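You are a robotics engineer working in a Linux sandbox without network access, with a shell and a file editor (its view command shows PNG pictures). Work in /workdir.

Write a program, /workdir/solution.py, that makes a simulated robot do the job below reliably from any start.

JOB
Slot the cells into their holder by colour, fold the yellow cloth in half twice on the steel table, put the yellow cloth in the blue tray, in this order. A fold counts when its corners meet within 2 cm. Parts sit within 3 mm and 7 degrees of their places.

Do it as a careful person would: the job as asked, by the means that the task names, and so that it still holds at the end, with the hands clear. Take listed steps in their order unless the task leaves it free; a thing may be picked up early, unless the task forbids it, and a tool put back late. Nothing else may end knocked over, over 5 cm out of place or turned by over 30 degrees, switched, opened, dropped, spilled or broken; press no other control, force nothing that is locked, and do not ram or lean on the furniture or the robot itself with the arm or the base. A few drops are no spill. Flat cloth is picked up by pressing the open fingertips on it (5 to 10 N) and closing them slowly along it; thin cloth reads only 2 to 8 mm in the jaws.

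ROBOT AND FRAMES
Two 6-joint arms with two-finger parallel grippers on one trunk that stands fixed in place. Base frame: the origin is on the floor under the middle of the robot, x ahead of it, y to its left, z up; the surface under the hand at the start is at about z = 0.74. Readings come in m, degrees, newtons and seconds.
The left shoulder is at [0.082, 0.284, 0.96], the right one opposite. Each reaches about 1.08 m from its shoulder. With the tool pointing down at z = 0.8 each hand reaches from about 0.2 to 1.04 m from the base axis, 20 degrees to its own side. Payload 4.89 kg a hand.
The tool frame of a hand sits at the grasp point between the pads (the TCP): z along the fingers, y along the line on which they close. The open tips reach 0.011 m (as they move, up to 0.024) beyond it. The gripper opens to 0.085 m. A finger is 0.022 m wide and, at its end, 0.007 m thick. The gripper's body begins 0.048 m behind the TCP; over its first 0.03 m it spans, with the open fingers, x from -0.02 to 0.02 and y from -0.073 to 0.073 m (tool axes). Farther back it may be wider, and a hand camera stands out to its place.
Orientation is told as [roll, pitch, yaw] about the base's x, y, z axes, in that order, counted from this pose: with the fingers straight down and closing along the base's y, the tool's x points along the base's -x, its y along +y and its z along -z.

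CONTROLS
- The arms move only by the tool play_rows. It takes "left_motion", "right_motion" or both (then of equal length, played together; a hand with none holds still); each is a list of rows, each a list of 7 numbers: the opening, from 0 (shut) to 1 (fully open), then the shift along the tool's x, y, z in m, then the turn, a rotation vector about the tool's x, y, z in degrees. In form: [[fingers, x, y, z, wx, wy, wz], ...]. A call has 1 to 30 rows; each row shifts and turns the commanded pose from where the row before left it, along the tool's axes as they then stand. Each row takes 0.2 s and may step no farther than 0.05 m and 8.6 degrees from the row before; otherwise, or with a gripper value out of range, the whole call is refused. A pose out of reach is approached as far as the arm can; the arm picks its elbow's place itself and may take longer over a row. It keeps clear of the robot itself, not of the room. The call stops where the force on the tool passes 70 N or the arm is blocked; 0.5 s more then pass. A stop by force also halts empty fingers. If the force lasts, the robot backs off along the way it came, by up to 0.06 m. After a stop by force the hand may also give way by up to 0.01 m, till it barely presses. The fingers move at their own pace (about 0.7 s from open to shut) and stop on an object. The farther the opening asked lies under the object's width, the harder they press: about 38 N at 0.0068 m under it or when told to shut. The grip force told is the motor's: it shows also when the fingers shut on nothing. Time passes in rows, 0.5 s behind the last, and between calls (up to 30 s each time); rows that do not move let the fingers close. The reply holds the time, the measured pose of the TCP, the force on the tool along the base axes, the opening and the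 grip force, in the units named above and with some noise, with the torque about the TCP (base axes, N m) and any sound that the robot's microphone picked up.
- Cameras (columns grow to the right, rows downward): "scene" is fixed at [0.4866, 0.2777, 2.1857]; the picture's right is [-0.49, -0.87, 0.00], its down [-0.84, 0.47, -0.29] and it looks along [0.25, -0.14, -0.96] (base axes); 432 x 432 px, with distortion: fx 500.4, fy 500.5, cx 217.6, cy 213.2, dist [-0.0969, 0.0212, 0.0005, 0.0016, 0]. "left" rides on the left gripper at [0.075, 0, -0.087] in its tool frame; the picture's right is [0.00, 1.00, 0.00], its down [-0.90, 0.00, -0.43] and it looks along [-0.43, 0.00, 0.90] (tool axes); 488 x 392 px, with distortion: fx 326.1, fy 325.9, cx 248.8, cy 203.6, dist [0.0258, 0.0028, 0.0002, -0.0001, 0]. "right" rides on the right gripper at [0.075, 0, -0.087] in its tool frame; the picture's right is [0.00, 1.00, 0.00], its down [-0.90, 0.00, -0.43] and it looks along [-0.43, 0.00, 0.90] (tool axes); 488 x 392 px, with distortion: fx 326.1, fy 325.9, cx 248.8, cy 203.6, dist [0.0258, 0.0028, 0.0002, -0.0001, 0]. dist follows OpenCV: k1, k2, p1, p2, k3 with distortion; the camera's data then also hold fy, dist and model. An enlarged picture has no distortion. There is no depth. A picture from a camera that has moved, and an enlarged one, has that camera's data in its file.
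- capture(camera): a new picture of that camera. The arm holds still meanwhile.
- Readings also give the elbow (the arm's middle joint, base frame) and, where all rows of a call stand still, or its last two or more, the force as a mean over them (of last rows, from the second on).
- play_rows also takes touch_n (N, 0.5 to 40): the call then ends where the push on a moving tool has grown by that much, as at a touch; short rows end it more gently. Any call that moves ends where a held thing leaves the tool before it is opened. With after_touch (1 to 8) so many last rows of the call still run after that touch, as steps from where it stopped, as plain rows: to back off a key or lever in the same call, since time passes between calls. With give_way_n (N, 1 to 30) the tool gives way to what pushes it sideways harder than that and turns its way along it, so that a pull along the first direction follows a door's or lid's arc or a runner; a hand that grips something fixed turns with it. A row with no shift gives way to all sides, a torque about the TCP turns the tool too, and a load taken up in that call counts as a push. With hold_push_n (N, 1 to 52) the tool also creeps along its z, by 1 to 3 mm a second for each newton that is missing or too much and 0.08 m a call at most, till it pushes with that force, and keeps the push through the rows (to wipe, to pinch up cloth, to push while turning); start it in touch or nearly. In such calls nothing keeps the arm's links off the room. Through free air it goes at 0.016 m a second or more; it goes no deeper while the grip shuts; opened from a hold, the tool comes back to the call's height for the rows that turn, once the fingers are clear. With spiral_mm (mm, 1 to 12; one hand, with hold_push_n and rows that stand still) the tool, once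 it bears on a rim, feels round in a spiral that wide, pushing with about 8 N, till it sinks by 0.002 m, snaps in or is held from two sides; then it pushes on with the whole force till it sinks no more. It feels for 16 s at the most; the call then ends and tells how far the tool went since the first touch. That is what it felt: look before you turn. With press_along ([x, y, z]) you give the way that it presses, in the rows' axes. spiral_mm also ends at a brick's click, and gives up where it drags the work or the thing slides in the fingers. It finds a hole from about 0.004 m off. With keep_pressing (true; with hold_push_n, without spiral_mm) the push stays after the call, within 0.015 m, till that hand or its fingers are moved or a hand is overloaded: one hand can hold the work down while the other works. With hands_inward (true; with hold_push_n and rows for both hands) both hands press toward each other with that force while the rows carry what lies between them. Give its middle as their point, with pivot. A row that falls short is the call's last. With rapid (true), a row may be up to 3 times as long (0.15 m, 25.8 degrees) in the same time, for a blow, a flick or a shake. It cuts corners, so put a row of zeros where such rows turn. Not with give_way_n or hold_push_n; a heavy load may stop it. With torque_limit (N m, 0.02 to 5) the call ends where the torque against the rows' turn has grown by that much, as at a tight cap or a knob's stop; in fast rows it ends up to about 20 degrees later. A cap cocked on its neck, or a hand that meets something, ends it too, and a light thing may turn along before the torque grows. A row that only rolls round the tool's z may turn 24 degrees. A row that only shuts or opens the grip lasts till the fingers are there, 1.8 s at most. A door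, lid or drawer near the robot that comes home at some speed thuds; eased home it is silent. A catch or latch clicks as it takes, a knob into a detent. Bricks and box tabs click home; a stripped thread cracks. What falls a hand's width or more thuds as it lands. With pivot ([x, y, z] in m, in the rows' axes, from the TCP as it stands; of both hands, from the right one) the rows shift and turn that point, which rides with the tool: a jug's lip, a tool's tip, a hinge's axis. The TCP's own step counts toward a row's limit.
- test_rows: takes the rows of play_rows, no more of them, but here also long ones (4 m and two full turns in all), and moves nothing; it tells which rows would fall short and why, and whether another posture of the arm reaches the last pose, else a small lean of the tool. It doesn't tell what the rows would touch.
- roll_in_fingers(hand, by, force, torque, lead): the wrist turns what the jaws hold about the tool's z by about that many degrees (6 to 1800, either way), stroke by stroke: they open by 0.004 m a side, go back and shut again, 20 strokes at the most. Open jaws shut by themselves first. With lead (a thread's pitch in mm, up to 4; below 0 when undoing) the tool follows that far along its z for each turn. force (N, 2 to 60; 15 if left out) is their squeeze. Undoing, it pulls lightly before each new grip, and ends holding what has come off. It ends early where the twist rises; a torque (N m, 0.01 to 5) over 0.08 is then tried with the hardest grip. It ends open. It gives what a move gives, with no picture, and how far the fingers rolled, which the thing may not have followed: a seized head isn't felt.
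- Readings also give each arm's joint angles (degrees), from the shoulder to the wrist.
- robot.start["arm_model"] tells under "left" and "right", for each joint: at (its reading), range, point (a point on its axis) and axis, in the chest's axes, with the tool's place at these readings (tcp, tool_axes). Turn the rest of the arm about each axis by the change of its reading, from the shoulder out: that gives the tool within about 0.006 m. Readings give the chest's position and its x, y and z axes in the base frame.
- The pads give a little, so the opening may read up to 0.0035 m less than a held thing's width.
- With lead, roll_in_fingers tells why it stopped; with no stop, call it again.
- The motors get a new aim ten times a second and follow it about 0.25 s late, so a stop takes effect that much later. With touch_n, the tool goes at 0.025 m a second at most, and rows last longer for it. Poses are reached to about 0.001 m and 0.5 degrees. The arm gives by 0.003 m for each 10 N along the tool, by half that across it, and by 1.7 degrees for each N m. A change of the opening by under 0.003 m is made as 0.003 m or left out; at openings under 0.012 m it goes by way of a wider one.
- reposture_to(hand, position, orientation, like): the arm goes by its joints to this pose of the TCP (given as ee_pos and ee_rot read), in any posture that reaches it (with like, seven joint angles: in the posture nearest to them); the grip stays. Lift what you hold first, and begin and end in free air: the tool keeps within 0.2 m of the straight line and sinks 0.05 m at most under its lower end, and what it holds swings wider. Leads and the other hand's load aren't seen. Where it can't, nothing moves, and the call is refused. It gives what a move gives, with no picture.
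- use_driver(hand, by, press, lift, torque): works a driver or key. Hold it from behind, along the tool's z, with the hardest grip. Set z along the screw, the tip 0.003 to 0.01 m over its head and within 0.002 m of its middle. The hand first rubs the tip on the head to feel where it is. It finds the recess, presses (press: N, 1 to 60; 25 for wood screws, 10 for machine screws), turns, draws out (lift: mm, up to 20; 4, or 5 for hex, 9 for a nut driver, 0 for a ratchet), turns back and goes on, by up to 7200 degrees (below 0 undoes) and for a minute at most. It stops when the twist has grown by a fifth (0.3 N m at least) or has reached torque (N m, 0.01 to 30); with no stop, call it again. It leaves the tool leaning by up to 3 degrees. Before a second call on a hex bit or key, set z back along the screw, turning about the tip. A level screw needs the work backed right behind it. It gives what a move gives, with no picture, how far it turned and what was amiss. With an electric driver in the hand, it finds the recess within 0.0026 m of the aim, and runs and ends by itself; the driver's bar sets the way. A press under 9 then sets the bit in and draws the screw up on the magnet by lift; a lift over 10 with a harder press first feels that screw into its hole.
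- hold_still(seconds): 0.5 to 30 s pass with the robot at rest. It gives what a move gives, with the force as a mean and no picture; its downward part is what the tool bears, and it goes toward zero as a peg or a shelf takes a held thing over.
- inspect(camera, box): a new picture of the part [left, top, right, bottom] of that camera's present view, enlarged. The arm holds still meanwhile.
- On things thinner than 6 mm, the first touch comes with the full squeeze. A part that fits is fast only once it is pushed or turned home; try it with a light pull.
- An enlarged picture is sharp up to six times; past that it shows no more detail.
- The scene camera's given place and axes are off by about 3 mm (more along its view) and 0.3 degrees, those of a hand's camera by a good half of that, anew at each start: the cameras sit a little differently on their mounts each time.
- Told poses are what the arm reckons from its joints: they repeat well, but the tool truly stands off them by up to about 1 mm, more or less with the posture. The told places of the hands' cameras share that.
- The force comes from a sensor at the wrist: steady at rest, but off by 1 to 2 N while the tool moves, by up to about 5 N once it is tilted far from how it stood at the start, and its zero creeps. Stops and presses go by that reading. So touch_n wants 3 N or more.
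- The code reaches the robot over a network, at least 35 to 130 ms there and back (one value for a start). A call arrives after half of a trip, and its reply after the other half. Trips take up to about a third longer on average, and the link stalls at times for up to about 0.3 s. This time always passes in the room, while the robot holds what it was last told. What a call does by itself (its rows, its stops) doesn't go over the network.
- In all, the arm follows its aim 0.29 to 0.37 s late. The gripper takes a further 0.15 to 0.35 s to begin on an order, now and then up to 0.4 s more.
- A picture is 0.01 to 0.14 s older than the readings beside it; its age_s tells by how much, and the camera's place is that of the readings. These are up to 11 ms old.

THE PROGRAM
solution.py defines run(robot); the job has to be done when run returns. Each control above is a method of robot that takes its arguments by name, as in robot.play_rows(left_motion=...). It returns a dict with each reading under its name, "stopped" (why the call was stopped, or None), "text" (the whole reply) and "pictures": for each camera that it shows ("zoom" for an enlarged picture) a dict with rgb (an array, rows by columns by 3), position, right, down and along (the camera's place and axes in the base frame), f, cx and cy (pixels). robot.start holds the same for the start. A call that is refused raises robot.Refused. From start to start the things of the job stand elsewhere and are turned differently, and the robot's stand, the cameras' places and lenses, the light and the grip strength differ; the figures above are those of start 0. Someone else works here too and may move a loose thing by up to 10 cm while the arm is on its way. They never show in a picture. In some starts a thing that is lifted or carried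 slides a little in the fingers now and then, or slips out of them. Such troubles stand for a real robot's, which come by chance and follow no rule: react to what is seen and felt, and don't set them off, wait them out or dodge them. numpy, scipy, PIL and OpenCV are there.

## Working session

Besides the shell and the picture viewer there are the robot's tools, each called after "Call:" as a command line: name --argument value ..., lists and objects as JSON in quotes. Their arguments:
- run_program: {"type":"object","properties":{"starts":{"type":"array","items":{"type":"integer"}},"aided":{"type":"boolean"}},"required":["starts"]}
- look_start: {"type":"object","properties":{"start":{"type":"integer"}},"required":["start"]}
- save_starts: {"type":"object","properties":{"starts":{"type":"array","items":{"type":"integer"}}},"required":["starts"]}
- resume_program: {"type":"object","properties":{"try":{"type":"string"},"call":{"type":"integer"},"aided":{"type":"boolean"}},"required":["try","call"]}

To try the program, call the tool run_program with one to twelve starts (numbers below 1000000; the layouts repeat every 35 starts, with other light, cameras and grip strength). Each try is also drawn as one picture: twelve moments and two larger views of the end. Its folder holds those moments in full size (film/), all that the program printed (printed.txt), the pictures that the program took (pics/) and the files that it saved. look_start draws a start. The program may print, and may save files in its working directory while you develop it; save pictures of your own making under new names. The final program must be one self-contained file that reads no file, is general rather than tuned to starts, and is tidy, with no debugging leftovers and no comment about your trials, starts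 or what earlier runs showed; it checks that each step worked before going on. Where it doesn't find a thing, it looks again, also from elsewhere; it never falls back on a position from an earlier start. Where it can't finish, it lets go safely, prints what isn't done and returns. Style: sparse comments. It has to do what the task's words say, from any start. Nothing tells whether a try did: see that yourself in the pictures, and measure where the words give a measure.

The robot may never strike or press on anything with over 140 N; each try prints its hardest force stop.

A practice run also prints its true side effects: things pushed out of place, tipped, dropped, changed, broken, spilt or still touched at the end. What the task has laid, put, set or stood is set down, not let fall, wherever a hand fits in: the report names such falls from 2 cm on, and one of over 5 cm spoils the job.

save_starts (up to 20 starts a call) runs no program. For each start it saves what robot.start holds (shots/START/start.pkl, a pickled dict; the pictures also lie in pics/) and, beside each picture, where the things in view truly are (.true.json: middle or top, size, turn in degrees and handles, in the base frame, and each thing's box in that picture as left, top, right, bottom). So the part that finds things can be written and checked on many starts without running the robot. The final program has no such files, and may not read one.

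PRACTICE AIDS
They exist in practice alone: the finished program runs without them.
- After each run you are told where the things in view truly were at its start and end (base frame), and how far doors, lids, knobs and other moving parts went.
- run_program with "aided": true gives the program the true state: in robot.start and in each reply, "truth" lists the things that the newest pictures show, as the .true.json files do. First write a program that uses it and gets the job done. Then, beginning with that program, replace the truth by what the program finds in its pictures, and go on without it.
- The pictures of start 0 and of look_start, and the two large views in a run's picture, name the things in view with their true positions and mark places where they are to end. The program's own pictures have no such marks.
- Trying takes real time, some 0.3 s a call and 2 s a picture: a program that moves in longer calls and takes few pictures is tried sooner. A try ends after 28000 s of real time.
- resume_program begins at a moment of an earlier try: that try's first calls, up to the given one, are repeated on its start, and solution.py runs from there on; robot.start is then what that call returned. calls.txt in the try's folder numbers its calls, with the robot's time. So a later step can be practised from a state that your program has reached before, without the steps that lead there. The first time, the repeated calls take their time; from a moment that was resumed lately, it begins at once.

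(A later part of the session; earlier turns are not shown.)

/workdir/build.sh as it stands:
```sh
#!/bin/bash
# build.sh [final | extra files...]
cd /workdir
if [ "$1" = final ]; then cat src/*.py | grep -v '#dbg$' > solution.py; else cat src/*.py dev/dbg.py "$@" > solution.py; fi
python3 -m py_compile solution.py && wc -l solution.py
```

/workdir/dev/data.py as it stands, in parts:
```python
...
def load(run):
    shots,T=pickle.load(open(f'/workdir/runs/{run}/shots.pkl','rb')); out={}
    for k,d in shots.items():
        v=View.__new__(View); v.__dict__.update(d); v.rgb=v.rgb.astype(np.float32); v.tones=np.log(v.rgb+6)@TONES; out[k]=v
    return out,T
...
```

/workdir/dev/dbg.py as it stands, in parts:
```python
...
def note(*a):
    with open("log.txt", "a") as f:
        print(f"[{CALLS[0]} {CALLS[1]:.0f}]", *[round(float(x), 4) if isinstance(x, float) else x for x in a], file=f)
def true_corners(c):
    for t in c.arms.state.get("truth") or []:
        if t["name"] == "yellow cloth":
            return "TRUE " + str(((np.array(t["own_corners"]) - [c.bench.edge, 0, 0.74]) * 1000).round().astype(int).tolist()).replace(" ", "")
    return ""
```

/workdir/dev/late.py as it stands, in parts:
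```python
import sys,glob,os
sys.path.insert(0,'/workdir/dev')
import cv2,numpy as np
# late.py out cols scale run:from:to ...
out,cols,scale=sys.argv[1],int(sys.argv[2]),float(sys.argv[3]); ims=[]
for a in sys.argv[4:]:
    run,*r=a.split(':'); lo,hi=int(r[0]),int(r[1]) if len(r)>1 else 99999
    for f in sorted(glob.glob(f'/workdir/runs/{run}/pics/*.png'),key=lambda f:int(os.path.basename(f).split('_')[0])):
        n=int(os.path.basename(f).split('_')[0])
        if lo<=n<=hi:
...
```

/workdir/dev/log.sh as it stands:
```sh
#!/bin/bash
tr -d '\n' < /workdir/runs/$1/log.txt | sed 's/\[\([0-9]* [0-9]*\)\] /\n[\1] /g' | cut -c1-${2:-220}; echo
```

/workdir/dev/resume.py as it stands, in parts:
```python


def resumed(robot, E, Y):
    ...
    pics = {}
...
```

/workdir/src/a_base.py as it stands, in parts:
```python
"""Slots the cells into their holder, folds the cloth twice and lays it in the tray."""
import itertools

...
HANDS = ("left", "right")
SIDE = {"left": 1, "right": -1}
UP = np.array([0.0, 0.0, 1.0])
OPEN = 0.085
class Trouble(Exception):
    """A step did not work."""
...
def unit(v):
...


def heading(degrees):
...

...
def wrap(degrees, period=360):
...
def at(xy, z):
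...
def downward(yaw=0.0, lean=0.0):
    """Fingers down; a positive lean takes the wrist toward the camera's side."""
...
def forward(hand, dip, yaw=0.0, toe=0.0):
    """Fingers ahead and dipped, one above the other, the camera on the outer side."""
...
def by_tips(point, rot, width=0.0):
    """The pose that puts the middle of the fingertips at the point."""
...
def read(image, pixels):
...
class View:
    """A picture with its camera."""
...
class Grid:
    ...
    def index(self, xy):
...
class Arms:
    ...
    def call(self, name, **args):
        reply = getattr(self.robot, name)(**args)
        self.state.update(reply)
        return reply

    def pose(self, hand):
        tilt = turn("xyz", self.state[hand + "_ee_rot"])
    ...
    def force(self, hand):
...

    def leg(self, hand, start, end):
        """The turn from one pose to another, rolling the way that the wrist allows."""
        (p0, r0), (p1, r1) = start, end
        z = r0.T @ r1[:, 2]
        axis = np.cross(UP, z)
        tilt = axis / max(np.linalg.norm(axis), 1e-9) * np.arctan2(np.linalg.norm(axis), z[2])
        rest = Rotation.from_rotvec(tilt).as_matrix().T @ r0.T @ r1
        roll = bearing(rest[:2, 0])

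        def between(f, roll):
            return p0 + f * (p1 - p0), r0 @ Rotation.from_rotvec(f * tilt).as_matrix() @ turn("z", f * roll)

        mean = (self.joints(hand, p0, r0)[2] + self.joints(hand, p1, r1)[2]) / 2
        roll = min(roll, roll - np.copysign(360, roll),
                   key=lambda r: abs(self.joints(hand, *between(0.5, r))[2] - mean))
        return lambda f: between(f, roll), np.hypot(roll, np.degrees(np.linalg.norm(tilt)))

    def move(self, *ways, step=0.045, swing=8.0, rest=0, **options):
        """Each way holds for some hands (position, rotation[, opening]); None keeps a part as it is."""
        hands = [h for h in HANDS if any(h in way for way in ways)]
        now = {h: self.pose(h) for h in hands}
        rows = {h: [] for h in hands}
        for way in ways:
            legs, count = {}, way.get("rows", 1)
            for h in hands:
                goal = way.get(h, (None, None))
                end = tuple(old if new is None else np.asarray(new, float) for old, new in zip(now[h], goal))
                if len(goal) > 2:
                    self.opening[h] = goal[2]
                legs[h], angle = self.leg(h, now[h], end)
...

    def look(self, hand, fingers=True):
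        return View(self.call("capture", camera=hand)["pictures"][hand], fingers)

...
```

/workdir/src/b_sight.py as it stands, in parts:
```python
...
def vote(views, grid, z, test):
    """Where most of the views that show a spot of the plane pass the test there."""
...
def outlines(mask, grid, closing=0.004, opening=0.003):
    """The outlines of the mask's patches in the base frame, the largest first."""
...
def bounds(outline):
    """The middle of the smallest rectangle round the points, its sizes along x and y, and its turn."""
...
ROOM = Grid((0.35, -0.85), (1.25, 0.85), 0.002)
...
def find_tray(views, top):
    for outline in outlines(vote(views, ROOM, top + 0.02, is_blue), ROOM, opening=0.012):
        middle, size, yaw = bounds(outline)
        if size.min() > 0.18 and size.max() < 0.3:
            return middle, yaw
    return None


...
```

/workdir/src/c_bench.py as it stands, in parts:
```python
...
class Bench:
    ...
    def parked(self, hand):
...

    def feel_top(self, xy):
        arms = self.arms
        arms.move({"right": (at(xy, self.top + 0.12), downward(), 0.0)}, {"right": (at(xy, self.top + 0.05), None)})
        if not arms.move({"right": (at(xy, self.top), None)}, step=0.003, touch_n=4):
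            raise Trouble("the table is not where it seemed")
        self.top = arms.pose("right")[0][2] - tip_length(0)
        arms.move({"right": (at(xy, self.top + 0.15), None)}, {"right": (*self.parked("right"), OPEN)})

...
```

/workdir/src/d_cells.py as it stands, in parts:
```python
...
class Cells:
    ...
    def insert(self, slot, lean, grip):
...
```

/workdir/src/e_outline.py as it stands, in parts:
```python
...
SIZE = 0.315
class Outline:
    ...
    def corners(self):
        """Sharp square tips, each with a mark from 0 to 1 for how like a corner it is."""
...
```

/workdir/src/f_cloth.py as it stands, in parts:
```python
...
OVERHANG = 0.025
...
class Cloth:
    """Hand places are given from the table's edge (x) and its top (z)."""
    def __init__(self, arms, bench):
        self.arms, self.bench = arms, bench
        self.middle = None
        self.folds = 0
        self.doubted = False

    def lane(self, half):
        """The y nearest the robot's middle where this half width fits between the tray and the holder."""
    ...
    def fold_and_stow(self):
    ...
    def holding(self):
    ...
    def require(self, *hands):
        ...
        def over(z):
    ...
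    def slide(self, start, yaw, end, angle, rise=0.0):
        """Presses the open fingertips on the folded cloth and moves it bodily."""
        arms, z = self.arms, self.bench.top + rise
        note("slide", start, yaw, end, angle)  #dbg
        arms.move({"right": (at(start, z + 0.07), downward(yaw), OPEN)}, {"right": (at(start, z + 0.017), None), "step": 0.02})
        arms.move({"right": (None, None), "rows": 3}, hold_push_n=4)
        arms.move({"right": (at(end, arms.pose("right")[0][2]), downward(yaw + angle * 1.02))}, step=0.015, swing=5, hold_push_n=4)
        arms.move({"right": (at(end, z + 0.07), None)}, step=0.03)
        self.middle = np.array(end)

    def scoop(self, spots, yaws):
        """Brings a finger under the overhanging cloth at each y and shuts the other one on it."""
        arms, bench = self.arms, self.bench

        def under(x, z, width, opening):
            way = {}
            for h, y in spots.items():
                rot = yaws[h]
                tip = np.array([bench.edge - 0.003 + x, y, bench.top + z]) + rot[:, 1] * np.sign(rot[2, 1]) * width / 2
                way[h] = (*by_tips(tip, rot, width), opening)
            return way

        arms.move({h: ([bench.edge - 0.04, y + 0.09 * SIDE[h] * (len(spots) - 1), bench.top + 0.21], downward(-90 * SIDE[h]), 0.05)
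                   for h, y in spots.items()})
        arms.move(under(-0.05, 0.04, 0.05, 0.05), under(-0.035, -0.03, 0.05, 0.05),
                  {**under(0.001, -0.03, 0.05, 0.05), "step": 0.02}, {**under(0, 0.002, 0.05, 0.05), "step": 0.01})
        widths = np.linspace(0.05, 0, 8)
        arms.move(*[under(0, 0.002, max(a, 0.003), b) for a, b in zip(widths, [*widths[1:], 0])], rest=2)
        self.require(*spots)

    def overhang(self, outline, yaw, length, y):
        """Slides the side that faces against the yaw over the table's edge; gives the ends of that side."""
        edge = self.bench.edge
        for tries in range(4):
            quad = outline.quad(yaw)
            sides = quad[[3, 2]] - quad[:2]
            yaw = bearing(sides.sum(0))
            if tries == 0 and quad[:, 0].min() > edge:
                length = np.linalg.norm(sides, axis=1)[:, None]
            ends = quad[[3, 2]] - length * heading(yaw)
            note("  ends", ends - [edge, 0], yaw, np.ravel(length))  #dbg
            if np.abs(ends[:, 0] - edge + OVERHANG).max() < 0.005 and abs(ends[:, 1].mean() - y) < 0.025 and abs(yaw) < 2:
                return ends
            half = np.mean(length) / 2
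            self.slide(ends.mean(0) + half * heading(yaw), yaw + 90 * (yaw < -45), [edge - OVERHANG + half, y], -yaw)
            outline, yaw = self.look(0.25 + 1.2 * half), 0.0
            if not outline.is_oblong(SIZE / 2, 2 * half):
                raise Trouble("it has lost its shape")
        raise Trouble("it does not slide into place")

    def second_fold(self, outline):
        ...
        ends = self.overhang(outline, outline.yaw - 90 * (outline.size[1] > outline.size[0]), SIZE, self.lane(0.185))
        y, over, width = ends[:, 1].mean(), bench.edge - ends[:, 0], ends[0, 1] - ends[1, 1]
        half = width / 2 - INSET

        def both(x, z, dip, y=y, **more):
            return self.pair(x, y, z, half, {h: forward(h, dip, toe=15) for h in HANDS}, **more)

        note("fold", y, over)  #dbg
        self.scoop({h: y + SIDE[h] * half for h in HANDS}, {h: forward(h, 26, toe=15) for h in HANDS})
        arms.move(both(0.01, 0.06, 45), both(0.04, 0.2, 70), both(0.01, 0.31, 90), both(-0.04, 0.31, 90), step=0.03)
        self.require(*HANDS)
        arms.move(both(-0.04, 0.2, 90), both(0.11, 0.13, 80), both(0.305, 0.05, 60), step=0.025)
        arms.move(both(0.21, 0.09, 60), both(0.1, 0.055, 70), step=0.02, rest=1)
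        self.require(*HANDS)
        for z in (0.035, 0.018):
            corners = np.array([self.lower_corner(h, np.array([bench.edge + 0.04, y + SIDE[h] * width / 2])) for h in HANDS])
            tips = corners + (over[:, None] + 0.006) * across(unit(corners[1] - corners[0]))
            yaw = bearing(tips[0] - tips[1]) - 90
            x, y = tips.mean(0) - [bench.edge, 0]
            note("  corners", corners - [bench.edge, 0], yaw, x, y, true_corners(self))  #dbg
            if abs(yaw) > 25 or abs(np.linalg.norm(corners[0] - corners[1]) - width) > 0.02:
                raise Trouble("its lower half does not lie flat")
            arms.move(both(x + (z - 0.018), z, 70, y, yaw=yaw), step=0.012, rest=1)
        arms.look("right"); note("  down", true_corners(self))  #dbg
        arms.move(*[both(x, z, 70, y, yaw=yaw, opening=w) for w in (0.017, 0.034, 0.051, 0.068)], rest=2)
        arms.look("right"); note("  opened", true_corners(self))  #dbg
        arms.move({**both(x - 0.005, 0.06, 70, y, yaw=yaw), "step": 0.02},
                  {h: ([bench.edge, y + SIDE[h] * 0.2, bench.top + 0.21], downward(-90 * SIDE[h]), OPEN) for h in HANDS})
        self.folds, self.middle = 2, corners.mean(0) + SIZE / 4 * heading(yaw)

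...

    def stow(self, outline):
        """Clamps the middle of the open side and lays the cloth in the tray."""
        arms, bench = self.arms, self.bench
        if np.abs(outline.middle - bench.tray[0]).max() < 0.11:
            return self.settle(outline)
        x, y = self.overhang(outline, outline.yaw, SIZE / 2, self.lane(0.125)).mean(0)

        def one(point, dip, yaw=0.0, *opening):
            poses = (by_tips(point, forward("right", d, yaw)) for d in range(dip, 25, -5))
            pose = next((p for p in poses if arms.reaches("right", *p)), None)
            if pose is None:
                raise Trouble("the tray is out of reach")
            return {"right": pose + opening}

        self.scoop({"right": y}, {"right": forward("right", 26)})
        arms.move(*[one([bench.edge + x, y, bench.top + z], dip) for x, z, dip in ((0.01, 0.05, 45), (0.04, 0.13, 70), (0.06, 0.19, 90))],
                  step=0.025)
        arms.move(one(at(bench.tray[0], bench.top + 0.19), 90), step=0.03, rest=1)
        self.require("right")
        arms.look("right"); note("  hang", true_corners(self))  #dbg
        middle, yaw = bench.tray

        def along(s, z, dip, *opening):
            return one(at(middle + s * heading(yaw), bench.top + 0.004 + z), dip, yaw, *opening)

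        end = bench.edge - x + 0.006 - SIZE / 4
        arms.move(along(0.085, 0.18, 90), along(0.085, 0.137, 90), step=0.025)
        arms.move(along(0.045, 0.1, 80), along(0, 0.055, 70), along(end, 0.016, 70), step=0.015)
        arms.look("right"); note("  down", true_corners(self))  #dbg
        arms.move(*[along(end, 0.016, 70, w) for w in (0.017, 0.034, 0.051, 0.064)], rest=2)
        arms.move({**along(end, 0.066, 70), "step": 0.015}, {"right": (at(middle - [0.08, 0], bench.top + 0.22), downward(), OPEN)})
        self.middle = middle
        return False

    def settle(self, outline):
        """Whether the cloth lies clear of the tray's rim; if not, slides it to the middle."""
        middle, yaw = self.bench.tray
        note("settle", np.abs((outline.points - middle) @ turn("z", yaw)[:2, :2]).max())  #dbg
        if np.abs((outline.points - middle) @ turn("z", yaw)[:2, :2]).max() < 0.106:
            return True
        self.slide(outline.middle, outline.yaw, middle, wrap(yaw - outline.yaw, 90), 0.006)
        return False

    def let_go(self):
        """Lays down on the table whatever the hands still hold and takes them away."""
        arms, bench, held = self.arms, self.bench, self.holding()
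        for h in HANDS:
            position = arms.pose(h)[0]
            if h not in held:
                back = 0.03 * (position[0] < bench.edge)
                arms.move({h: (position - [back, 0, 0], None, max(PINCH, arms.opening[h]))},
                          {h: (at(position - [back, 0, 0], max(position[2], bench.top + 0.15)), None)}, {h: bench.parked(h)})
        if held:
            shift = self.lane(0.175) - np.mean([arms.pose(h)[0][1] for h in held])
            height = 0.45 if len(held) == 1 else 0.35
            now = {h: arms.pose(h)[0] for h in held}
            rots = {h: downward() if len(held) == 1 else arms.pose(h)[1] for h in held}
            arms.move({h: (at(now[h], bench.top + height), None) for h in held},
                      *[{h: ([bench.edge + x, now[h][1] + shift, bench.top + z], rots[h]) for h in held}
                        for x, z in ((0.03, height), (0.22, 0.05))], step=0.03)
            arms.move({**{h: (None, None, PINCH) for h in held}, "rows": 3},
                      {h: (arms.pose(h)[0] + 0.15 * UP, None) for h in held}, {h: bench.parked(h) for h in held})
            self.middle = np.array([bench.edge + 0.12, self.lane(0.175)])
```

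```bash
cd /workdir && cp src/f_cloth.py dev/f_cloth_v2.py && python3 - <<'E'
s=open('src/f_cloth.py').read()
def rep(a,b,n=1):
    global s
    assert s.count(a)>=1,a
    s=s.replace(a,b) if n==0 else s.replace(a,b,n)
rep('''        self.folds = 0
        self.doubted = False
''','''        self.folds = 0
        self.crease = 0.0
        self.doubted = False
''')
# scoop
a=s.index('    def scoop(self'); b=s.index('    def overhang(self')
s=s[:a]+'''    def scoop(self, spots):
        """Brings a finger under the overhanging cloth and shuts the other one on it; a spot is a y and a rotation."""
        arms, bench = self.arms, self.bench

        def under(x, z, width, opening):
            way = {}
            for h, (y, rot) in spots.items():
                lower = np.array([bench.edge - 0.002 - 0.011 * abs(rot[0, 0]) + x, y, bench.top + z])
                way[h] = (*by_tips(lower + rot[:, 1] * np.sign(rot[2, 1]) * width / 2, rot, width), opening)
            return way

        arms.move({h: ([bench.edge - 0.04, y + 0.09 * SIDE[h] * (len(spots) - 1), bench.top + 0.21],
                       downward(-90 * np.sign(rot[1, 0])), 0.05) for h, (y, rot) in spots.items()})
        arms.move(under(-0.05, 0.04, 0.05, 0.05), under(-0.035, -0.025, 0.05, 0.05))
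        arms.move({**under(-0.003, -0.025, 0.05, 0.05), "step": 0.02}, {**under(0, -0.015, 0.05, 0.05), "step": 0.01},
                  {**under(0, 0.002, 0.05, 0.05), "step": 0.01})
        note("  under", [arms.force(h) for h in spots])  #dbg
        widths = np.linspace(0.05, 0, 8)
        arms.move(*[under(0, 0.002, max(a, 0.003), b) for a, b in zip(widths, [*widths[1:], 0])], rest=2)
        self.require(*spots)

'''+s[b:]
rep('self.slide(ends.mean(0) + half * heading(yaw), yaw + 90 * (yaw < -45), [edge - OVERHANG + half, y], -yaw)',
    'self.slide(ends.mean(0) + half * heading(yaw), yaw / 2, [edge - OVERHANG + half, y], -yaw)')
rep('self.scoop({h: y + SIDE[h] * half for h in HANDS}, {h: forward(h, 26, toe=15) for h in HANDS})',
    'self.scoop({h: (y + SIDE[h] * half, forward(h, 26, toe=15)) for h in HANDS})')
rep('(over[:, None] + 0.006)','(over[:, None] + 0.0045)')
rep('self.folds, self.middle = 2, corners.mean(0) + SIZE / 4 * heading(yaw)','self.folds, self.crease, self.middle = 2, yaw, corners.mean(0) + SIZE / 4 * heading(yaw)')
rep('''        self.middle = np.array(end)
''','''        self.middle, self.crease = np.array(end), self.crease + angle
''')
a=s.index('    def stow(self'); b=s.index('    def settle(self')
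s=s[:a]+'''    def stow(self, outline):
        """Clamps the middle of the last crease and draws the cloth over the tray's rim."""
        arms, bench = self.arms, self.bench
        if np.abs(outline.middle - bench.tray[0]).max() < 0.11:
            return self.settle(outline)
        yaw = self.crease + 180 + wrap(outline.yaw - self.crease, 90)
        x, y = self.overhang(outline, wrap(yaw), SIZE / 2, self.lane(0.125)).mean(0)

        def held(xy, z, dip, yaw, *opening):
            return {"right": by_tips(at(xy, bench.top + z), forward("left", dip, yaw)) + opening}

        self.scoop({"right": (y, forward("left", 26))})
        arms.move(*[held([bench.edge + x, y], z, dip, 0) for x, z, dip in ((0.01, 0.05, 45), (0.04, 0.13, 70), (0.06, 0.18, 90))],
                  step=0.025)
        self.require("right")
        for shift in (0, 0.08, -0.08):
            arms.move(held(bench.tray[0] + [0, shift], 0.28, 90, 90), step=0.03, rest=1)
            tray = find_tray([arms.look("right", fingers=False)], bench.top)
            note("  tray", tray, bench.tray, true_corners(self))  #dbg
            if tray:
                break
        else:
            raise Trouble("the tray is not in sight")
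        middle, yaw = bench.tray = tray

        def along(s, z, dip, *opening):
            return held(middle + s * heading(yaw + 90), z, dip, yaw + 90, *opening)

        end = bench.edge - x + 0.006 - SIZE / 4
        arms.move(along(0.28, 0.2, 90), along(0.28, 0.15, 90), step=0.03)
        arms.move(along(0.2, 0.12, 90), along(0.1, 0.08, 80), along(0, 0.05, 70), along(end, 0.02, 70), step=0.02)
        self.require("right")
        arms.look("right"); note("  down", true_corners(self))  #dbg
        arms.move(*[along(end, 0.02, 70, w) for w in (0.017, 0.034, 0.051, 0.064)], rest=2)
        arms.move({**along(end, 0.07, 70), "step": 0.015}, {"right": (at(middle - [0.08, 0], bench.top + 0.22), downward(), OPEN)})
        self.middle = middle
        return False

'''+s[b:]
a=s.index('    def let_go(self')
s=s[:a]+'''    def let_go(self):
        """Lays down on the table whatever the hands still hold and takes them away."""
        arms, bench = self.arms, self.bench
        held = [h for h in self.holding() if arms.pose(h)[0][2] > bench.top + 0.07]
        for hand in HANDS:
            if hand not in held:
                bench.withdraw(hand)
        if held:
            with contextlib.suppress(Trouble):
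                self.lay_down(held)
            for hand in held:
                bench.withdraw(hand)

    def lay_down(self, hands):
        arms, bench, y = self.arms, self.bench, self.lane(0.175)
        now = {h: arms.pose(h) for h in hands}
        if len(hands) == 2:
            shift = y - np.mean([now[h][0][1] for h in hands])
            path = [{h: ([bench.edge + x, now[h][0][1] + shift, bench.top + z], None) for h in hands}
                    for x, z in ((0.03, 0.35), (0.22, 0.04))]
        else:
            s = SIDE[hands[0]]
            path = [{hands[0]: ([bench.edge + x, y + s * aside, bench.top + z], downward())}
                    for x, aside, z in ((0.1, -0.12, 0.47), (0.1, 0.04, 0.25), (0.08, 0.2, 0.04))]
        arms.move({h: (at(now[h][0], path[0][h][0][2]), None) for h in hands}, *path, step=0.03)
        self.middle = np.array([bench.edge + 0.12, y])
'''
open('src/f_cloth.py','w').write(s)

s=open('src/c_bench.py').read()
rep('''    def feel_top(self''','''    def withdraw(self, hand):
        """Opens the hand a little and takes it up and away; a step that fails does not end this."""
        arms = self.arms
        position, rot = arms.pose(hand)
        back = 0.03 * (position[0] < self.edge and position[2] < self.top + 0.06)
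        clear = at(position - [back, 0, 0], max(position[2], self.top + 0.16))
        for goal in ((None, None, max(0.022, arms.opening[hand])), (position - [back, 0, 0], None), (clear, None),
                     (*self.parked(hand), OPEN)):
            with contextlib.suppress(Trouble):
                arms.move({hand: goal})

    def feel_top(self''')
open('src/c_bench.py','w').write(s)

s=open('src/a_base.py').read()
rep('import itertools','import contextlib\nimport itertools')
rep('''        reply = getattr(self.robot, name)(**args)
''','''        try:
            reply = getattr(self.robot, name)(**args)
        except self.robot.Refused as refusal:
            raise Trouble(f"a call was refused: {refusal}") from None
''')
open('src/a_base.py','w').write(s)
E
python3 - <<'E'
import sys; sys.path.insert(0,'/workdir')
exec(open('/workdir/src/a_base.py').read())
np.set_printoptions(precision=3,suppress=True)
for h in HANDS:
    r=forward(h,26); print(h,r[:,0], np.allclose(forward(h,90),downward(-90*np.sign(r[1,0]))))
print(np.allclose(forward("left",90,90),downward()))
E
cat > dev/x2.py <<'E'

def run(robot):
    arms, bench = resumed(robot, 0.58, -0.06)
    c = Cloth(arms, bench)
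    c.find = lambda: setattr(c, "middle", np.array([0.71, -0.04])); bench.feel_edge = lambda y: None
    c.folds = 1
    try:
        c.fold_and_stow()
    except Trouble as t:
        print("GAVE UP", t)
    arms.look("right")
    note("END", true_corners(c))
E
./build.sh dev/resume.py dev/x2.py
```

```text
left [-0.  1. -0.] True
right [-0. -1. -0.] True
True
1429 solution.py
```

Call:
resume_program --try "029_start12" --call 223 --aided true

```text
start 12: the program ran to its end; ended at 638 s after 136 calls; force stops 0; side effects: none; picture: runs/034_start12/film.png
truly, at the start (base frame, m): red reference cell middle [0.848, 0.458, 0.764], turned 156.0 degrees; orange reference cell middle [0.654, 0.31, 0.764], turned 15.0 degrees; yellow reference cell middle [0.773, 0.029, 0.764], turned -69.0 degrees; green reference cell middle [0.609, 0.336, 0.764], turned -179.0 degrees; blue reference cell middle [0.702, 0.152, 0.764], turned 9.0 degrees; purple reference cell middle [0.717, 0.259, 0.764], turned -8.0 degrees; pink reference cell middle [0.742, 0.174, 0.764], turned -180.0 degrees; white reference cell middle [0.783, 0.315, 0.764], turned 4.0 degrees; grey reference cell middle [0.724, 0.063, 0.764], turned 0.0 degrees; black reference cell middle [0.648, 0.179, 0.764], turned 94.0 degrees; yellow cloth middle [0.755, -0.093, 0.758], its own corners [[0.784, -0.052, 0.741], [0.815, -0.165, 0.741], [0.724, -0.21, 0.741], [0.669, 0.032, 0.741]], 34% lying open; steel table top [0.974, -0.06, 0.74], turned -90.0 degrees; cel tray top [0.79, -0.4, 0.744], turned -90.0 degrees; wooden cell holder middle [0.86, 0.25, 0.753], turned -90.0 degrees
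truly, at the end (base frame, m): red reference cell middle [0.89, 0.329, 0.772], turned -90.0 degrees; orange reference cell middle [0.89, 0.289, 0.772], turned -90.0 degrees; yellow reference cell middle [0.89, 0.248, 0.772], turned -90.0 degrees; green reference cell middle [0.889, 0.207, 0.772], turned -91.0 degrees; blue reference cell middle [0.889, 0.168, 0.772], turned -90.0 degrees; purple reference cell middle [0.847, 0.328, 0.772], turned -90.0 degrees; pink reference cell middle [0.847, 0.288, 0.772], turned -90.0 degrees; white reference cell middle [0.847, 0.248, 0.772], turned -90.0 degrees; grey reference cell middle [0.847, 0.208, 0.772], turned -91.0 degrees; yellow cloth middle [0.662, -0.226, 0.749], its own corners [[0.584, -0.174, 0.744], [0.587, -0.209, 0.741], [0.59, -0.194, 0.741], [0.598, -0.18, 0.742]], 16% lying open; steel table top [0.974, -0.06, 0.74], turned -90.0 degrees; cel tray top [0.79, -0.4, 0.744], turned -90.0 degrees; blue tray middle [0.79, -0.4, 0.751], turned -90.0 degrees
Trying the cloth again: the tray is not in sight
Trying the cloth again: a hand fell short of its goal
Trying the cloth again: a hand fell short of its goal
Trying the cloth again: a hand fell short of its goal
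Trying the cloth again: a hand fell short of its goal
Trying the cloth again: a hand fell short of its goal
Trying the cloth again: a hand fell short of its goal
GAVE UP the cloth is not folded and in the tray
```

```bash
cd /workdir && dev/log.sh 034_start12 400; cat runs/034_start12/printed.txt; python3 dev/late.py view/a.png 4 0.7 034_start12:292
```

```text
[3 398] look [ 0.1392 -0.0392] [0.317  0.1597] -0.2212 0.9726 TRUE [[-22,-119,-5],[286,-120,1],[291,-115,1],[-19,-110,-6]]
[3 398]   ends [[-0.0188  0.0399] [-0.0237 -0.117 ]] -0.2547 [0.315]
[3 398] slide [ 0.7063 -0.0393] -0.1274 [0.7024999999999999, -0.03899999999999998] 0.2547
[10 408] look [ 0.1375 -0.0388] [0.3126 0.1606] 0.218 0.969 TRUE [[-22,-120,-9],[285,-118,1],[291,-114,1],[-19,-111,-10]]
[10 408]   ends [[-0.0226  0.0395] [-0.0241 -0.1179]] 0.0884 [0.315]
[10 408] fold -0.0392 [0.0226 0.0241]
[13 416]   under [array([-2., -1.,  1.]), array([-2. ,  1.4, -0.4])]
[14 419]   widths [0.0023, 0.0023]
[15 422]   widths [0.0023, 0.0023]
[17 431]   widths [0.0023, 0.0023]
[19 431]   corners [[ 0.0414  0.0145] [ 0.0586 -0.14  ]] 6.8995 0.0777 -0.0597 TRUE [[91,-116,80],[58,-141,5],[56,-137,10],[92,-109,75]]
[22 432]   corners [[ 0.0413  0.0138] [ 0.0582 -0.1387]] 6.8751 0.0774 -0.0594 TRUE [[96,-138,60],[58,-141,5],[56,-137,10],[96,-132,56]]
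[24 434]   down TRUE [[78,-137,43],[59,-141,5],[56,-137,10],[78,-130,38]]
[26 437]   opened TRUE [[58,-142,10],[58,-142,2],[55,-138,4],[58,-136,7]]
[30 446] look [ 0.1242 -0.0527] [0.16   0.1625] 8.1186 0.9746 TRUE [[58,-142,10],[58,-142,2],[55,-138,4],[58,-136,7]]
[30 446]   ends [[ 0.2149 -0.1202] [ 0.19    0.0378]] -171.7696 [0.1598 0.1567]
[30 446] slide [ 0.6941 -0.0525] -85.8848 [0.6241385686048224, 0.0] 171.7696
[38 465] look [0.0551 0.0009] [0.1612 0.1624] 1.7125 0.9745 TRUE [[128,82,10],[129,81,2],[132,77,4],[128,75,7]]
[38 465]   ends [[-0.0272  0.0787] [-0.0207 -0.0821]] 1.7322 [0.1598 0.1567]
[41 473]   under [array([-2.3,  1.4,  0.7])]
[42 476]   widths [0.0039]
[43 478]   widths [0.0039]
[45 482]   tray None (array([ 0.787, -0.4  ]), 0.0) TRUE [[134,-384,153],[143,-408,150],[144,-397,147],[149,-394,150]]
[47 484]   tray None (array([ 0.787, -0.4  ]), 0.0) TRUE [[134,-317,153],[150,-346,151],[145,-328,148],[150,-324,151]]
[49 486]   tray None (array([ 0.787, -0.4  ]), 0.0) TRUE [[134,-465,154],[143,-488,150],[144,-479,147],[149,-476,150]]
[49 486] TROUBLE the tray is not in sight
[55 500] SHORT {'right': (array([ 0.65  , -0.229 ,  0.7794]), array([ 0.6612, -0.2213,  0.8661]))} time: 499.6left_ee_pos: [0.5001, 0.5196, 1.0397]left_ee_rot: [-0.3, -0.2, 0.4]left_contact_force: [0.0, 0.0, 0.6]left_ft_torque: [0.01, 0.0, -0.03]left_gripper_width: 0.085left_gripper_force: 0.0left_joint angles: [-30.2, -6.5, 0.0, 111.4, 104.9, 89.7, -29.7]left_elbow: [0.022, 0.39, 1.3819]right_ee_
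[62 510] look [ 0.0981 -0.2286] [0.168 0.107] 0.0018 0.9289 TRUE [[14,-174,4],[17,-209,1],[20,-194,1],[28,-180,2]]
[64 513] look [ 0.0966 -0.2246] [0.165 0.102] 0.0017 0.9455 TRUE [[14,-174,4],[17,-209,1],[20,-194,1],[28,-180,2]]
[64 513]   halfway 0.099 [0.0017, 0.0268, 0.0273] [-0.162, -0.103] 0.1604
[64 513] spread 0.9491 {'left': (array([ 0.6024, -0.1929]), -134.79164006642404, -90), 'right': (array([ 0.7268, -0.255 ]), 46.058670790494546, -90)}
[65 518] SHORT {'left': (array([ 0.6024, -0.1929,  0.8389]), array([ 0.6009, -0.1831,  0.9074])), 'right': (array([ 0.7268, -0.255 ,  0.8389]), array([ 0.7276, -0.2546,  0.9031]))} time: 517.8left_ee_pos: [0.6009, -0.1831, 0.9074]left_ee_rot: [0.1, -0.1, -132.7]left_contact_force: [0.3, 0.5, 0.6]left_ft_torque: [-0.07, 0.03, -0.02]left_gripper_width: 0.0452left_gripper_force: 0.0left_joint angles:
[65 518] TROUBLE a hand fell short of its goal
[76 534] look [ 0.0971 -0.2246] [0.165 0.102] 0.0 0.9515 TRUE [[14,-174,4],[17,-209,1],[20,-194,1],[28,-180,2]]
[76 534]   halfway 0.0997 [0.0013, 0.0273, 0.0268] [-0.176, -0.097] 0.1614
[76 534] spread 0.9282 {'left': (array([ 0.6034, -0.192 ]), -136.53248466446922, -90), 'right': (array([ 0.7273, -0.2551]), 45.76187273165931, -90)}
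[77 539] SHORT {'left': (array([ 0.6034, -0.192 ,  0.8389]), array([ 0.6014, -0.1815,  0.9052])), 'right': (array([ 0.7273, -0.2551,  0.8389]), array([ 0.7273, -0.2555,  0.9039]))} time: 539.0left_ee_pos: [0.6014, -0.1815, 0.9052]left_ee_rot: [0.0, 0.0, -134.5]left_contact_force: [-0.1, 0.1, 0.6]left_ft_torque: [-0.01, -0.01, -0.01]left_gripper_width: 0.0452left_gripper_force: 0.1left_joint angles
[77 539] TROUBLE a hand fell short of its goal
[88 554] look [ 0.097  -0.2251] [0.1658 0.101 ] 0.0 0.9508 TRUE [[14,-174,4],[17,-209,1],[20,-194,1],[28,-180,2]]
[88 554]   halfway 0.0995 [0.0015, 0.0275, 0.0272] [-0.171, -0.099] 0.1604
[88 554] spread 0.9333 {'left': (array([ 0.6029, -0.1931]), -136.38117941174866, -90), 'right': (array([ 0.7271, -0.2555]), 45.524044246323285, -90)}
[89 559] SHORT {'left': (array([ 0.6029, -0.1931,  0.8389]), array([ 0.6011, -0.1836,  0.9074])), 'right': (array([ 0.7271, -0.2555,  0.8389]), array([ 0.7271, -0.2562,  0.904 ]))} time: 559.1left_ee_pos: [0.6011, -0.1836, 0.9074]left_ee_rot: [0.4, 0.1, -134.7]left_contact_force: [0.3, -0.3, 0.6]left_ft_torque: [0.04, 0.04, -0.01]left_gripper_width: 0.0452left_gripper_force: 0.0left_joint angles: 
[89 559] TROUBLE a hand fell short of its goal
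[100 576] look [ 0.097  -0.2246] [0.166 0.101] 0.0 0.954 TRUE [[14,-174,4],[17,-209,1],[20,-194,1],[28,-180,2]]
[100 576]   halfway 0.0997 [0.0017, 0.0275, 0.0272] [-0.168, -0.108] 0.1612
[100 576] spread 0.9494 {'left': (array([ 0.6033, -0.1923]), -136.3324043257008, -90), 'right': (array([ 0.7277, -0.2551]), 43.97602917819165, -90)}
[101 581] SHORT {'left': (array([ 0.6033, -0.1923,  0.8389]), array([ 0.6008, -0.1828,  0.9079])), 'right': (array([ 0.7277, -0.2551,  0.8389]), array([ 0.728 , -0.2543,  0.9039]))} time: 581.1left_ee_pos: [0.6008, -0.1828, 0.9079]left_ee_rot: [0.5, 0.1, -134.7]left_contact_force: [-0.1, 0.2, 0.6]left_ft_torque: [-0.03, 0.0, -0.03]left_gripper_width: 0.0452left_gripper_force: 0.0left_joint angles:
[101 581] TROUBLE a hand fell short of its goal
[112 598] look [ 0.0975 -0.2244] [0.1652 0.102 ] 0.2144 0.9456 TRUE [[14,-174,4],[17,-209,1],[20,-194,1],[28,-180,2]]
[112 598]   halfway 0.0994 [0.0011, 0.0275, 0.0269] [-0.171, -0.107] 0.1607
[112 598] spread 0.9685 {'left': (array([ 0.6037, -0.1921]), -136.40349525927877, -90), 'right': (array([ 0.7271, -0.2547]), 43.86995823105866, -90)}
[113 603] SHORT {'left': (array([ 0.6037, -0.1921,  0.8389]), array([ 0.6029, -0.1818,  0.9069])), 'right': (array([ 0.7271, -0.2547,  0.8389]), array([ 0.7257, -0.2545,  0.9038]))} time: 603.0left_ee_pos: [0.6029, -0.1818, 0.9069]left_ee_rot: [0.2, -0.1, -134.5]left_contact_force: [0.1, -0.5, 0.7]left_ft_torque: [0.07, 0.0, -0.02]left_gripper_width: 0.0452left_gripper_force: 0.1left_joint angles:
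[113 603] TROUBLE a hand fell short of its goal
[124 620] look [ 0.097  -0.2249] [0.165 0.101] 0.0 0.9568 TRUE [[14,-174,4],[17,-209,1],[20,-194,1],[28,-180,2]]
[124 620]   halfway 0.0993 [0.0014, 0.0273, 0.0275] [-0.171, -0.102] 0.1607
[124 620] spread 0.8572 {'left': (array([ 0.6028, -0.1926]), -135.31820975900695, -90), 'right': (array([ 0.7267, -0.255 ]), 43.4307318062518, -90)}
[125 625] SHORT {'left': (array([ 0.6028, -0.1926,  0.8389]), array([ 0.5997, -0.1824,  0.91  ])), 'right': (array([ 0.7267, -0.255 ,  0.8389]), array([ 0.7261, -0.2541,  0.9034]))} time: 625.2left_ee_pos: [0.5997, -0.1824, 0.91]left_ee_rot: [0.1, -0.1, -133.6]left_contact_force: [0.0, 0.1, 0.7]left_ft_torque: [-0.01, 0.0, -0.02]left_gripper_width: 0.0452left_gripper_force: 0.0left_joint angles: [
[125 625] TROUBLE a hand fell short of its goal
[134 638] END TRUE [[14,-174,4],[17,-209,1],[20,-194,1],[28,-180,2]]

Trying the cloth again: the tray is not in sight
Trying the cloth again: a hand fell short of its goal
Trying the cloth again: a hand fell short of its goal
Trying the cloth again: a hand fell short of its goal
Trying the cloth again: a hand fell short of its goal
Trying the cloth again: a hand fell short of its goal
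Trying the cloth again: a hand fell short of its goal
GAVE UP the cloth is not folded and in the tray
```

View /workdir/view/a.png

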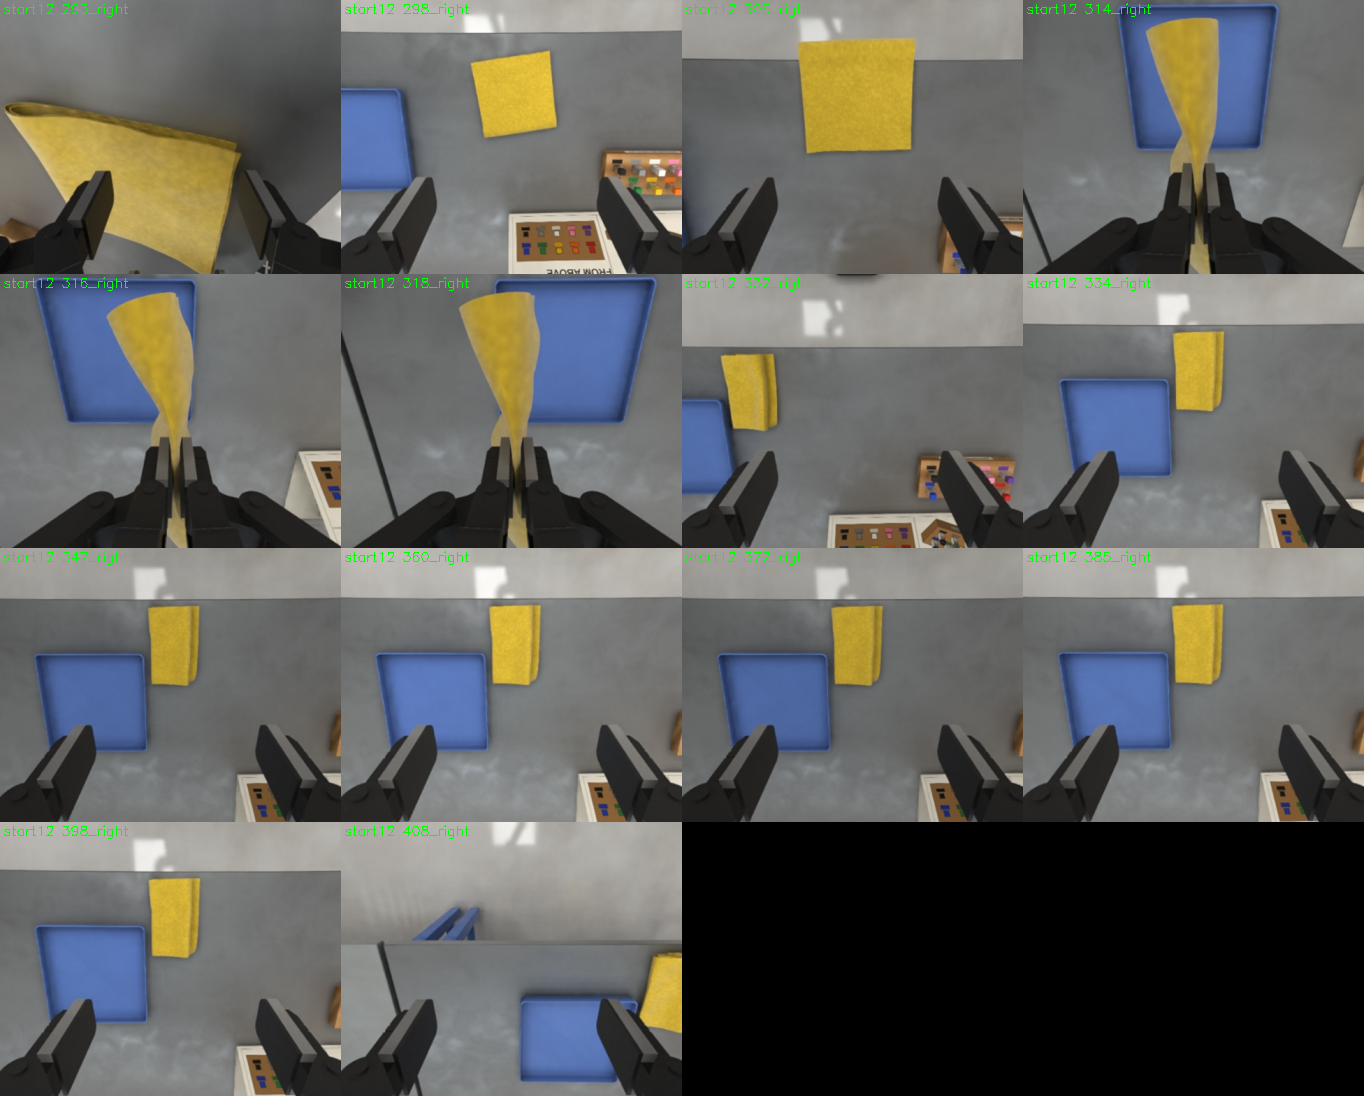

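```bash
cd /workdir && dev/log.sh 034_start12 3000 | grep SHORT | head -2; sed -n 1,400p runs/034_start12/calls.txt | sed -n '262,284p' | tr '\n' ';'
```

```text
[55 500] SHORT {'right': (array([ 0.65  , -0.229 ,  0.7794]), array([ 0.6612, -0.2213,  0.8661]))} time: 499.6left_ee_pos: [0.5001, 0.5196, 1.0397]left_ee_rot: [-0.3, -0.2, 0.4]left_contact_force: [0.0, 0.0, 0.6]left_ft_torque: [0.01, 0.0, -0.03]left_gripper_width: 0.085left_gripper_force: 0.0left_joint angles: [-30.2, -6.5, 0.0, 111.4, 104.9, 89.7, -29.7]left_elbow: [0.022, 0.39, 1.3819]right_ee_pos: [0.6612, -0.2213, 0.8661]right_ee_rot: [0.4, -0.4, 0.1]right_contact_force: [-0.3, -0.3, 0.0]right_ft_torque: [0.05, -0.02, -0.04]right_gripper_width: 0.0035right_gripper_force: 35.6right_joint angles: [5.9, 27.8, 0.0, 97.8, 126.1, 89.6, 5.9]right_elbow: [0.2571, -0.393, 1.336]right joints allow a turn about the tool's z of: [170.0, -180.0]chest position: [-0.0001, 0.0002, 0.9599]chest axes: [[1.0, 0.0, 0.0001], [0.0, 1.0, -0.0001], [-0.0001, 0.0001, 1.0]]
[65 518] SHORT {'left': (array([ 0.6024, -0.1929,  0.8389]), array([ 0.6009, -0.1831,  0.9074])), 'right': (array([ 0.7268, -0.255 ,  0.8389]), array([ 0.7276, -0.2546,  0.9031]))} time: 517.8left_ee_pos: [0.6009, -0.1831, 0.9074]left_ee_rot: [0.1, -0.1, -132.7]left_contact_force: [0.3, 0.5, 0.6]left_ft_torque: [-0.07, 0.03, -0.02]left_gripper_width: 0.0452left_gripper_force: 0.0left_joint angles: [38.5, 48.4, 0.0, 55.3, 103.7, 89.9, -94.2]left_elbow: [0.3038, 0.2162, 1.242]left hand out of reach, approached as far as the arm can: row 17 (row 17: the arm would meet the other arm; short by 0.011 m and 2.0 degrees)right_ee_pos: [0.7276, -0.2546, 0.9031]right_ee_rot: [0.3, -0.4, 45.7]right_contact_force: [0.0, -0.9, 0.0]right_ft_torque: [0.14, 0.03, 0.0]right_gripper_width: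 0.0452right_gripper_force: 0.1right_joint angles: [2.5, 31.7, 0.0, 85.0, 116.8, 89.5, -43.2]right_elbow: [0.2831, -0.4029, 1.321]left joints allow a turn about the tool's z of: [80.0, -270.0]right joints allow a turn about the tool's z of: [210.0, -130.0]chest position: [-0.0, 0.0001, 0.9599]chest axes: [[1.0, -0.0001, 0.0], [0.0001, 1.0, -0.0001], [0.0, 0.0001, 1.0]]
262 464.7 s play_rows;263 464.8 s capture;264 468.0 s play_rows;265 470.9 s play_rows;266 472.8 s play_rows;267 475.5 s play_rows;268 478.4 s play_rows;269 482.3 s play_rows;270 482.4 s capture;271 484.0 s play_rows;272 484.1 s capture;273 486.3 s play_rows;274 486.4 s capture;275 487.4 s play_rows;276 488.3 s play_rows;277 489.2 s play_rows;278 490.1 s play_rows;279 495.9 s play_rows;280 499.6 s play_rows;281 500.9 s play_rows;282 501.8 s play_rows;283 502.7 s play_rows;284 505.3 s play_rows;
```

```bash
cd /workdir && python3 - <<'E'
def edit(path):
    global s,P
    P=path; s=open(path).read()
def save(): open(P,'w').write(s)
def rep(a,b):
    global s
    assert s.count(a)==1,(s.count(a),a)
    s=s.replace(a,b)
def between(a,b,new):
    global s
    i=s.index(a); j=s.index(b,i) if b else len(s)
    s=s[:i]+new+s[j:]
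edit('src/a_base.py')
between('        rows = {h: [] for h in hands}','    def look(self','''        rows, places = {h: [] for h in hands}, {h: [] for h in hands}
        for way in (*ways, *[{}] * rest):
            legs, count = {}, way.get("rows", 1)
            for h in hands:
                goal = way.get(h, (None, None))
                end = tuple(old if new is None else np.asarray(new, float) for old, new in zip(now[h], goal))
                if len(goal) > 2:
                    self.opening[h] = goal[2]
                legs[h], angle = self.leg(h, now[h], end)
                length = np.linalg.norm(end[0] - now[h][0])
                count = max(count, int(np.ceil(max(length / way.get("step", step), angle / swing))))
            for h, i in itertools.product(hands, range(count)):
                (p0, r0), now[h] = now[h], legs[h]((i + 1) / count)
                twist = Rotation.from_matrix(r0.T @ now[h][1]).as_rotvec(degrees=True)
                rows[h].append([self.opening[h] / OPEN, *(r0.T @ (now[h][0] - p0)), *twist])
                places[h].append(now[h][0])
        for i in range(0, len(rows[hands[0]]), 30):
            motion = {h + "_motion": np.round(rows[h][i:i + 30], 7).tolist() for h in hands}
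            reply = self.call("play_rows", **motion, **options)
            if reply["stopped"] and "touch_n" in options:
                return True
            if reply["stopped"]:
                raise Trouble(reply["stopped"])
            missed = max(np.linalg.norm(self.pose(h)[0] - places[h][:i + 30][-1]) for h in hands)
            if missed > 0.012 and "hold_push_n" not in options:
                note("SHORT", {h: (places[h][:i + 30][-1], self.pose(h)[0]) for h in hands}, [l for l in reply["text"].split("\\n") if "reach" in l or "force" in l])  #dbg
                raise Trouble("a hand fell short of its goal")
        return False

''')
rep('''    def leg(self''','''    def apart(self, poses):
        """Whether the wrists and cameras of two hands that point down keep clear of each other."""
        parts = []
        for hand, (position, rot, *_) in poses.items():
            out = unit(at(position - self.model[hand]["point"][0], 0.0))
            parts.append(position + np.array([0 * out, -0.1 * out, 0.08 * rot[:, 0]]))
        return len(parts) < 2 or np.linalg.norm(parts[0][:, None] - parts[1], axis=-1).min() > 0.105

    def leg(self''')
save()
edit('src/b_sight.py')
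rep('''    for outline in outlines(vote(views, ROOM, top + 0.02, is_blue), ROOM, opening=0.012):
        middle, size, yaw = bounds(outline)
        if size.min() > 0.18 and size.max() < 0.3:
            return middle, yaw
    return None
''','''    """Its middle and turn; the cloth may cut it into two patches."""
    patches = outlines(vote(views, ROOM, top + 0.02, is_blue), ROOM, opening=0.006)[:5]
    for parts in (*itertools.combinations(patches, 2), *itertools.combinations(patches, 1)):
        middle, size, yaw = bounds(np.vstack(parts))
        if size.min() > 0.2 and size.max() < 0.255 and max(map(cv2.contourArea, parts)) > 0.005:
            return middle, yaw
    return None
''')
save()
edit('src/f_cloth.py')
between('        for shift in (0, 0.08, -0.08):','        def along(s, z','''        middle, yaw = self.sight_tray(lambda xy: held(xy - [0.05, 0], 0.33, 90, 90))

''')
rep('''    def settle(self''','''    def sight_tray(self, over):
        """Looks from above till the tray shows where it is expected."""
        bench = self.bench
        for shift in ((0, 0), (0, 0), (-0.08, 0), (0.08, 0), (0, 0)):
            self.arms.move(over(bench.tray[0] + shift), step=0.03, rest=1)
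            aimed, tray = bench.tray[0] + shift, find_tray([self.arms.look("right", fingers=False)], bench.top)
            note("  tray", tray, bench.tray, true_corners(self))  #dbg
            bench.tray = tray or bench.tray
            if tray and np.linalg.norm(tray[0] - aimed) < 0.03:
                return tray
        raise Trouble("the tray is not in sight")

    def settle(self''')
rep('''            s = SIDE[hands[0]]
            path = [{hands[0]: ([bench.edge + x, y + s * aside, bench.top + z], downward())}
                    for x, aside, z in ((0.1, -0.12, 0.47), (0.1, 0.04, 0.25), (0.08, 0.2, 0.04))]
''','''            s, hang = SIDE[hands[0]], (0.45, 0.36, 0.18)[self.folds]
            path = [{hands[0]: ([bench.edge + x, y + s * aside * hang, bench.top + 0.03 + z * hang], downward())}
                    for x, aside, z in ((0.09, -0.1, 1), (0.09, 0.2, 0.5), (0.07, 0.55, 0))]
''')
save()
E
cat > /tmp/t.py <<'E'
import sys,json,cv2,glob,pickle
sys.path.insert(0,'/workdir'); 
import solution as S, numpy as np
def view(f,fingers=False):
    d=json.load(open(f[:-4]+'.json')); d['rgb']=cv2.imread(f)[:,:,::-1]; return S.View(d,fingers)
for n in (314,316,318,334):
    print(S.find_tray([view(f'/workdir/runs/034_start12/pics/{n}_right.png')],0.7394))
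for r in ('020_start12','020_start3','020_start19','020_start26'):
    fs=sorted(glob.glob(f'/workdir/runs/{r}/pics/*.png'),key=lambda f:int(f.split('/')[-1].split('_')[0]))
    fs=[f for f in fs if not f.split('/')[-1].startswith('000')][:6]
    print(r,S.find_tray([view(f,True) for f in fs],0.7394))
E
./build.sh dev/resume.py dev/x2.py && python3 /tmp/t.py; cat dev/data.py
```

```text
1442 solution.py
(array([ 0.791, -0.399]), 0.0)
(array([ 0.791, -0.401]), 0.0)
(array([ 0.791, -0.399]), 0.0)
(array([ 0.79, -0.4 ]), 0.0)
020_start12 (array([ 0.79 , -0.399]), 0.0)
020_start3 (array([ 0.836, -0.449]), 0.0)
020_start19 (array([ 0.884, -0.303]), 0.0)
020_start26 (array([ 0.891, -0.45 ]), 0.0)
import sys,pickle,json,glob,os,cv2,numpy as np
sys.path.insert(0,'/workdir/dev')
from mont import mont
from truth import truth,start,layout
def source(*names):
    return "\n".join(open(f).read() for f in sorted(glob.glob('/workdir/src/*.py')) if not names or os.path.basename(f)[0] in names)
exec(source())
np.set_printoptions(precision=4,suppress=True,linewidth=200)
def load(run):
    shots,T=pickle.load(open(f'/workdir/runs/{run}/shots.pkl','rb')); out={}
    for k,d in shots.items():
        v=View.__new__(View); v.__dict__.update(d); v.rgb=v.rgb.astype(np.float32); v.tones=np.log(v.rgb+6)@TONES; out[k]=v
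    return out,T
def pic(path):
    j=json.load(open(path[:-4]+'.json')); j['rgb']=cv2.imread(path)[...,::-1]
    v=View(j,fingers='zoom' not in path and 'scene' not in path); v.rgb=j['rgb'].astype(np.float32); return v
def pics(run): return {os.path.basename(f)[:-4]:pic(f) for f in sorted(glob.glob(f'/workdir/runs/{run}/pics/*.png'))}
def bgr(x): return np.ascontiguousarray(np.clip(x,0,255).astype(np.uint8)[...,::-1])

def untone(t): return bgr(np.exp(np.nan_to_num(t)@np.linalg.inv(TONES))-6)
def draw(im,v,ends,col=(0,255,0),k=1):
    for a,b in v.project(ends).reshape(-1,2,2): cv2.line(im,tuple(np.round((a*k+(k-1)/2)*16).astype(int)),tuple(np.round((b*k+(k-1)/2)*16).astype(int)),col,1,cv2.LINE_AA,4)
    return im
def note(*a): print(*a)
```

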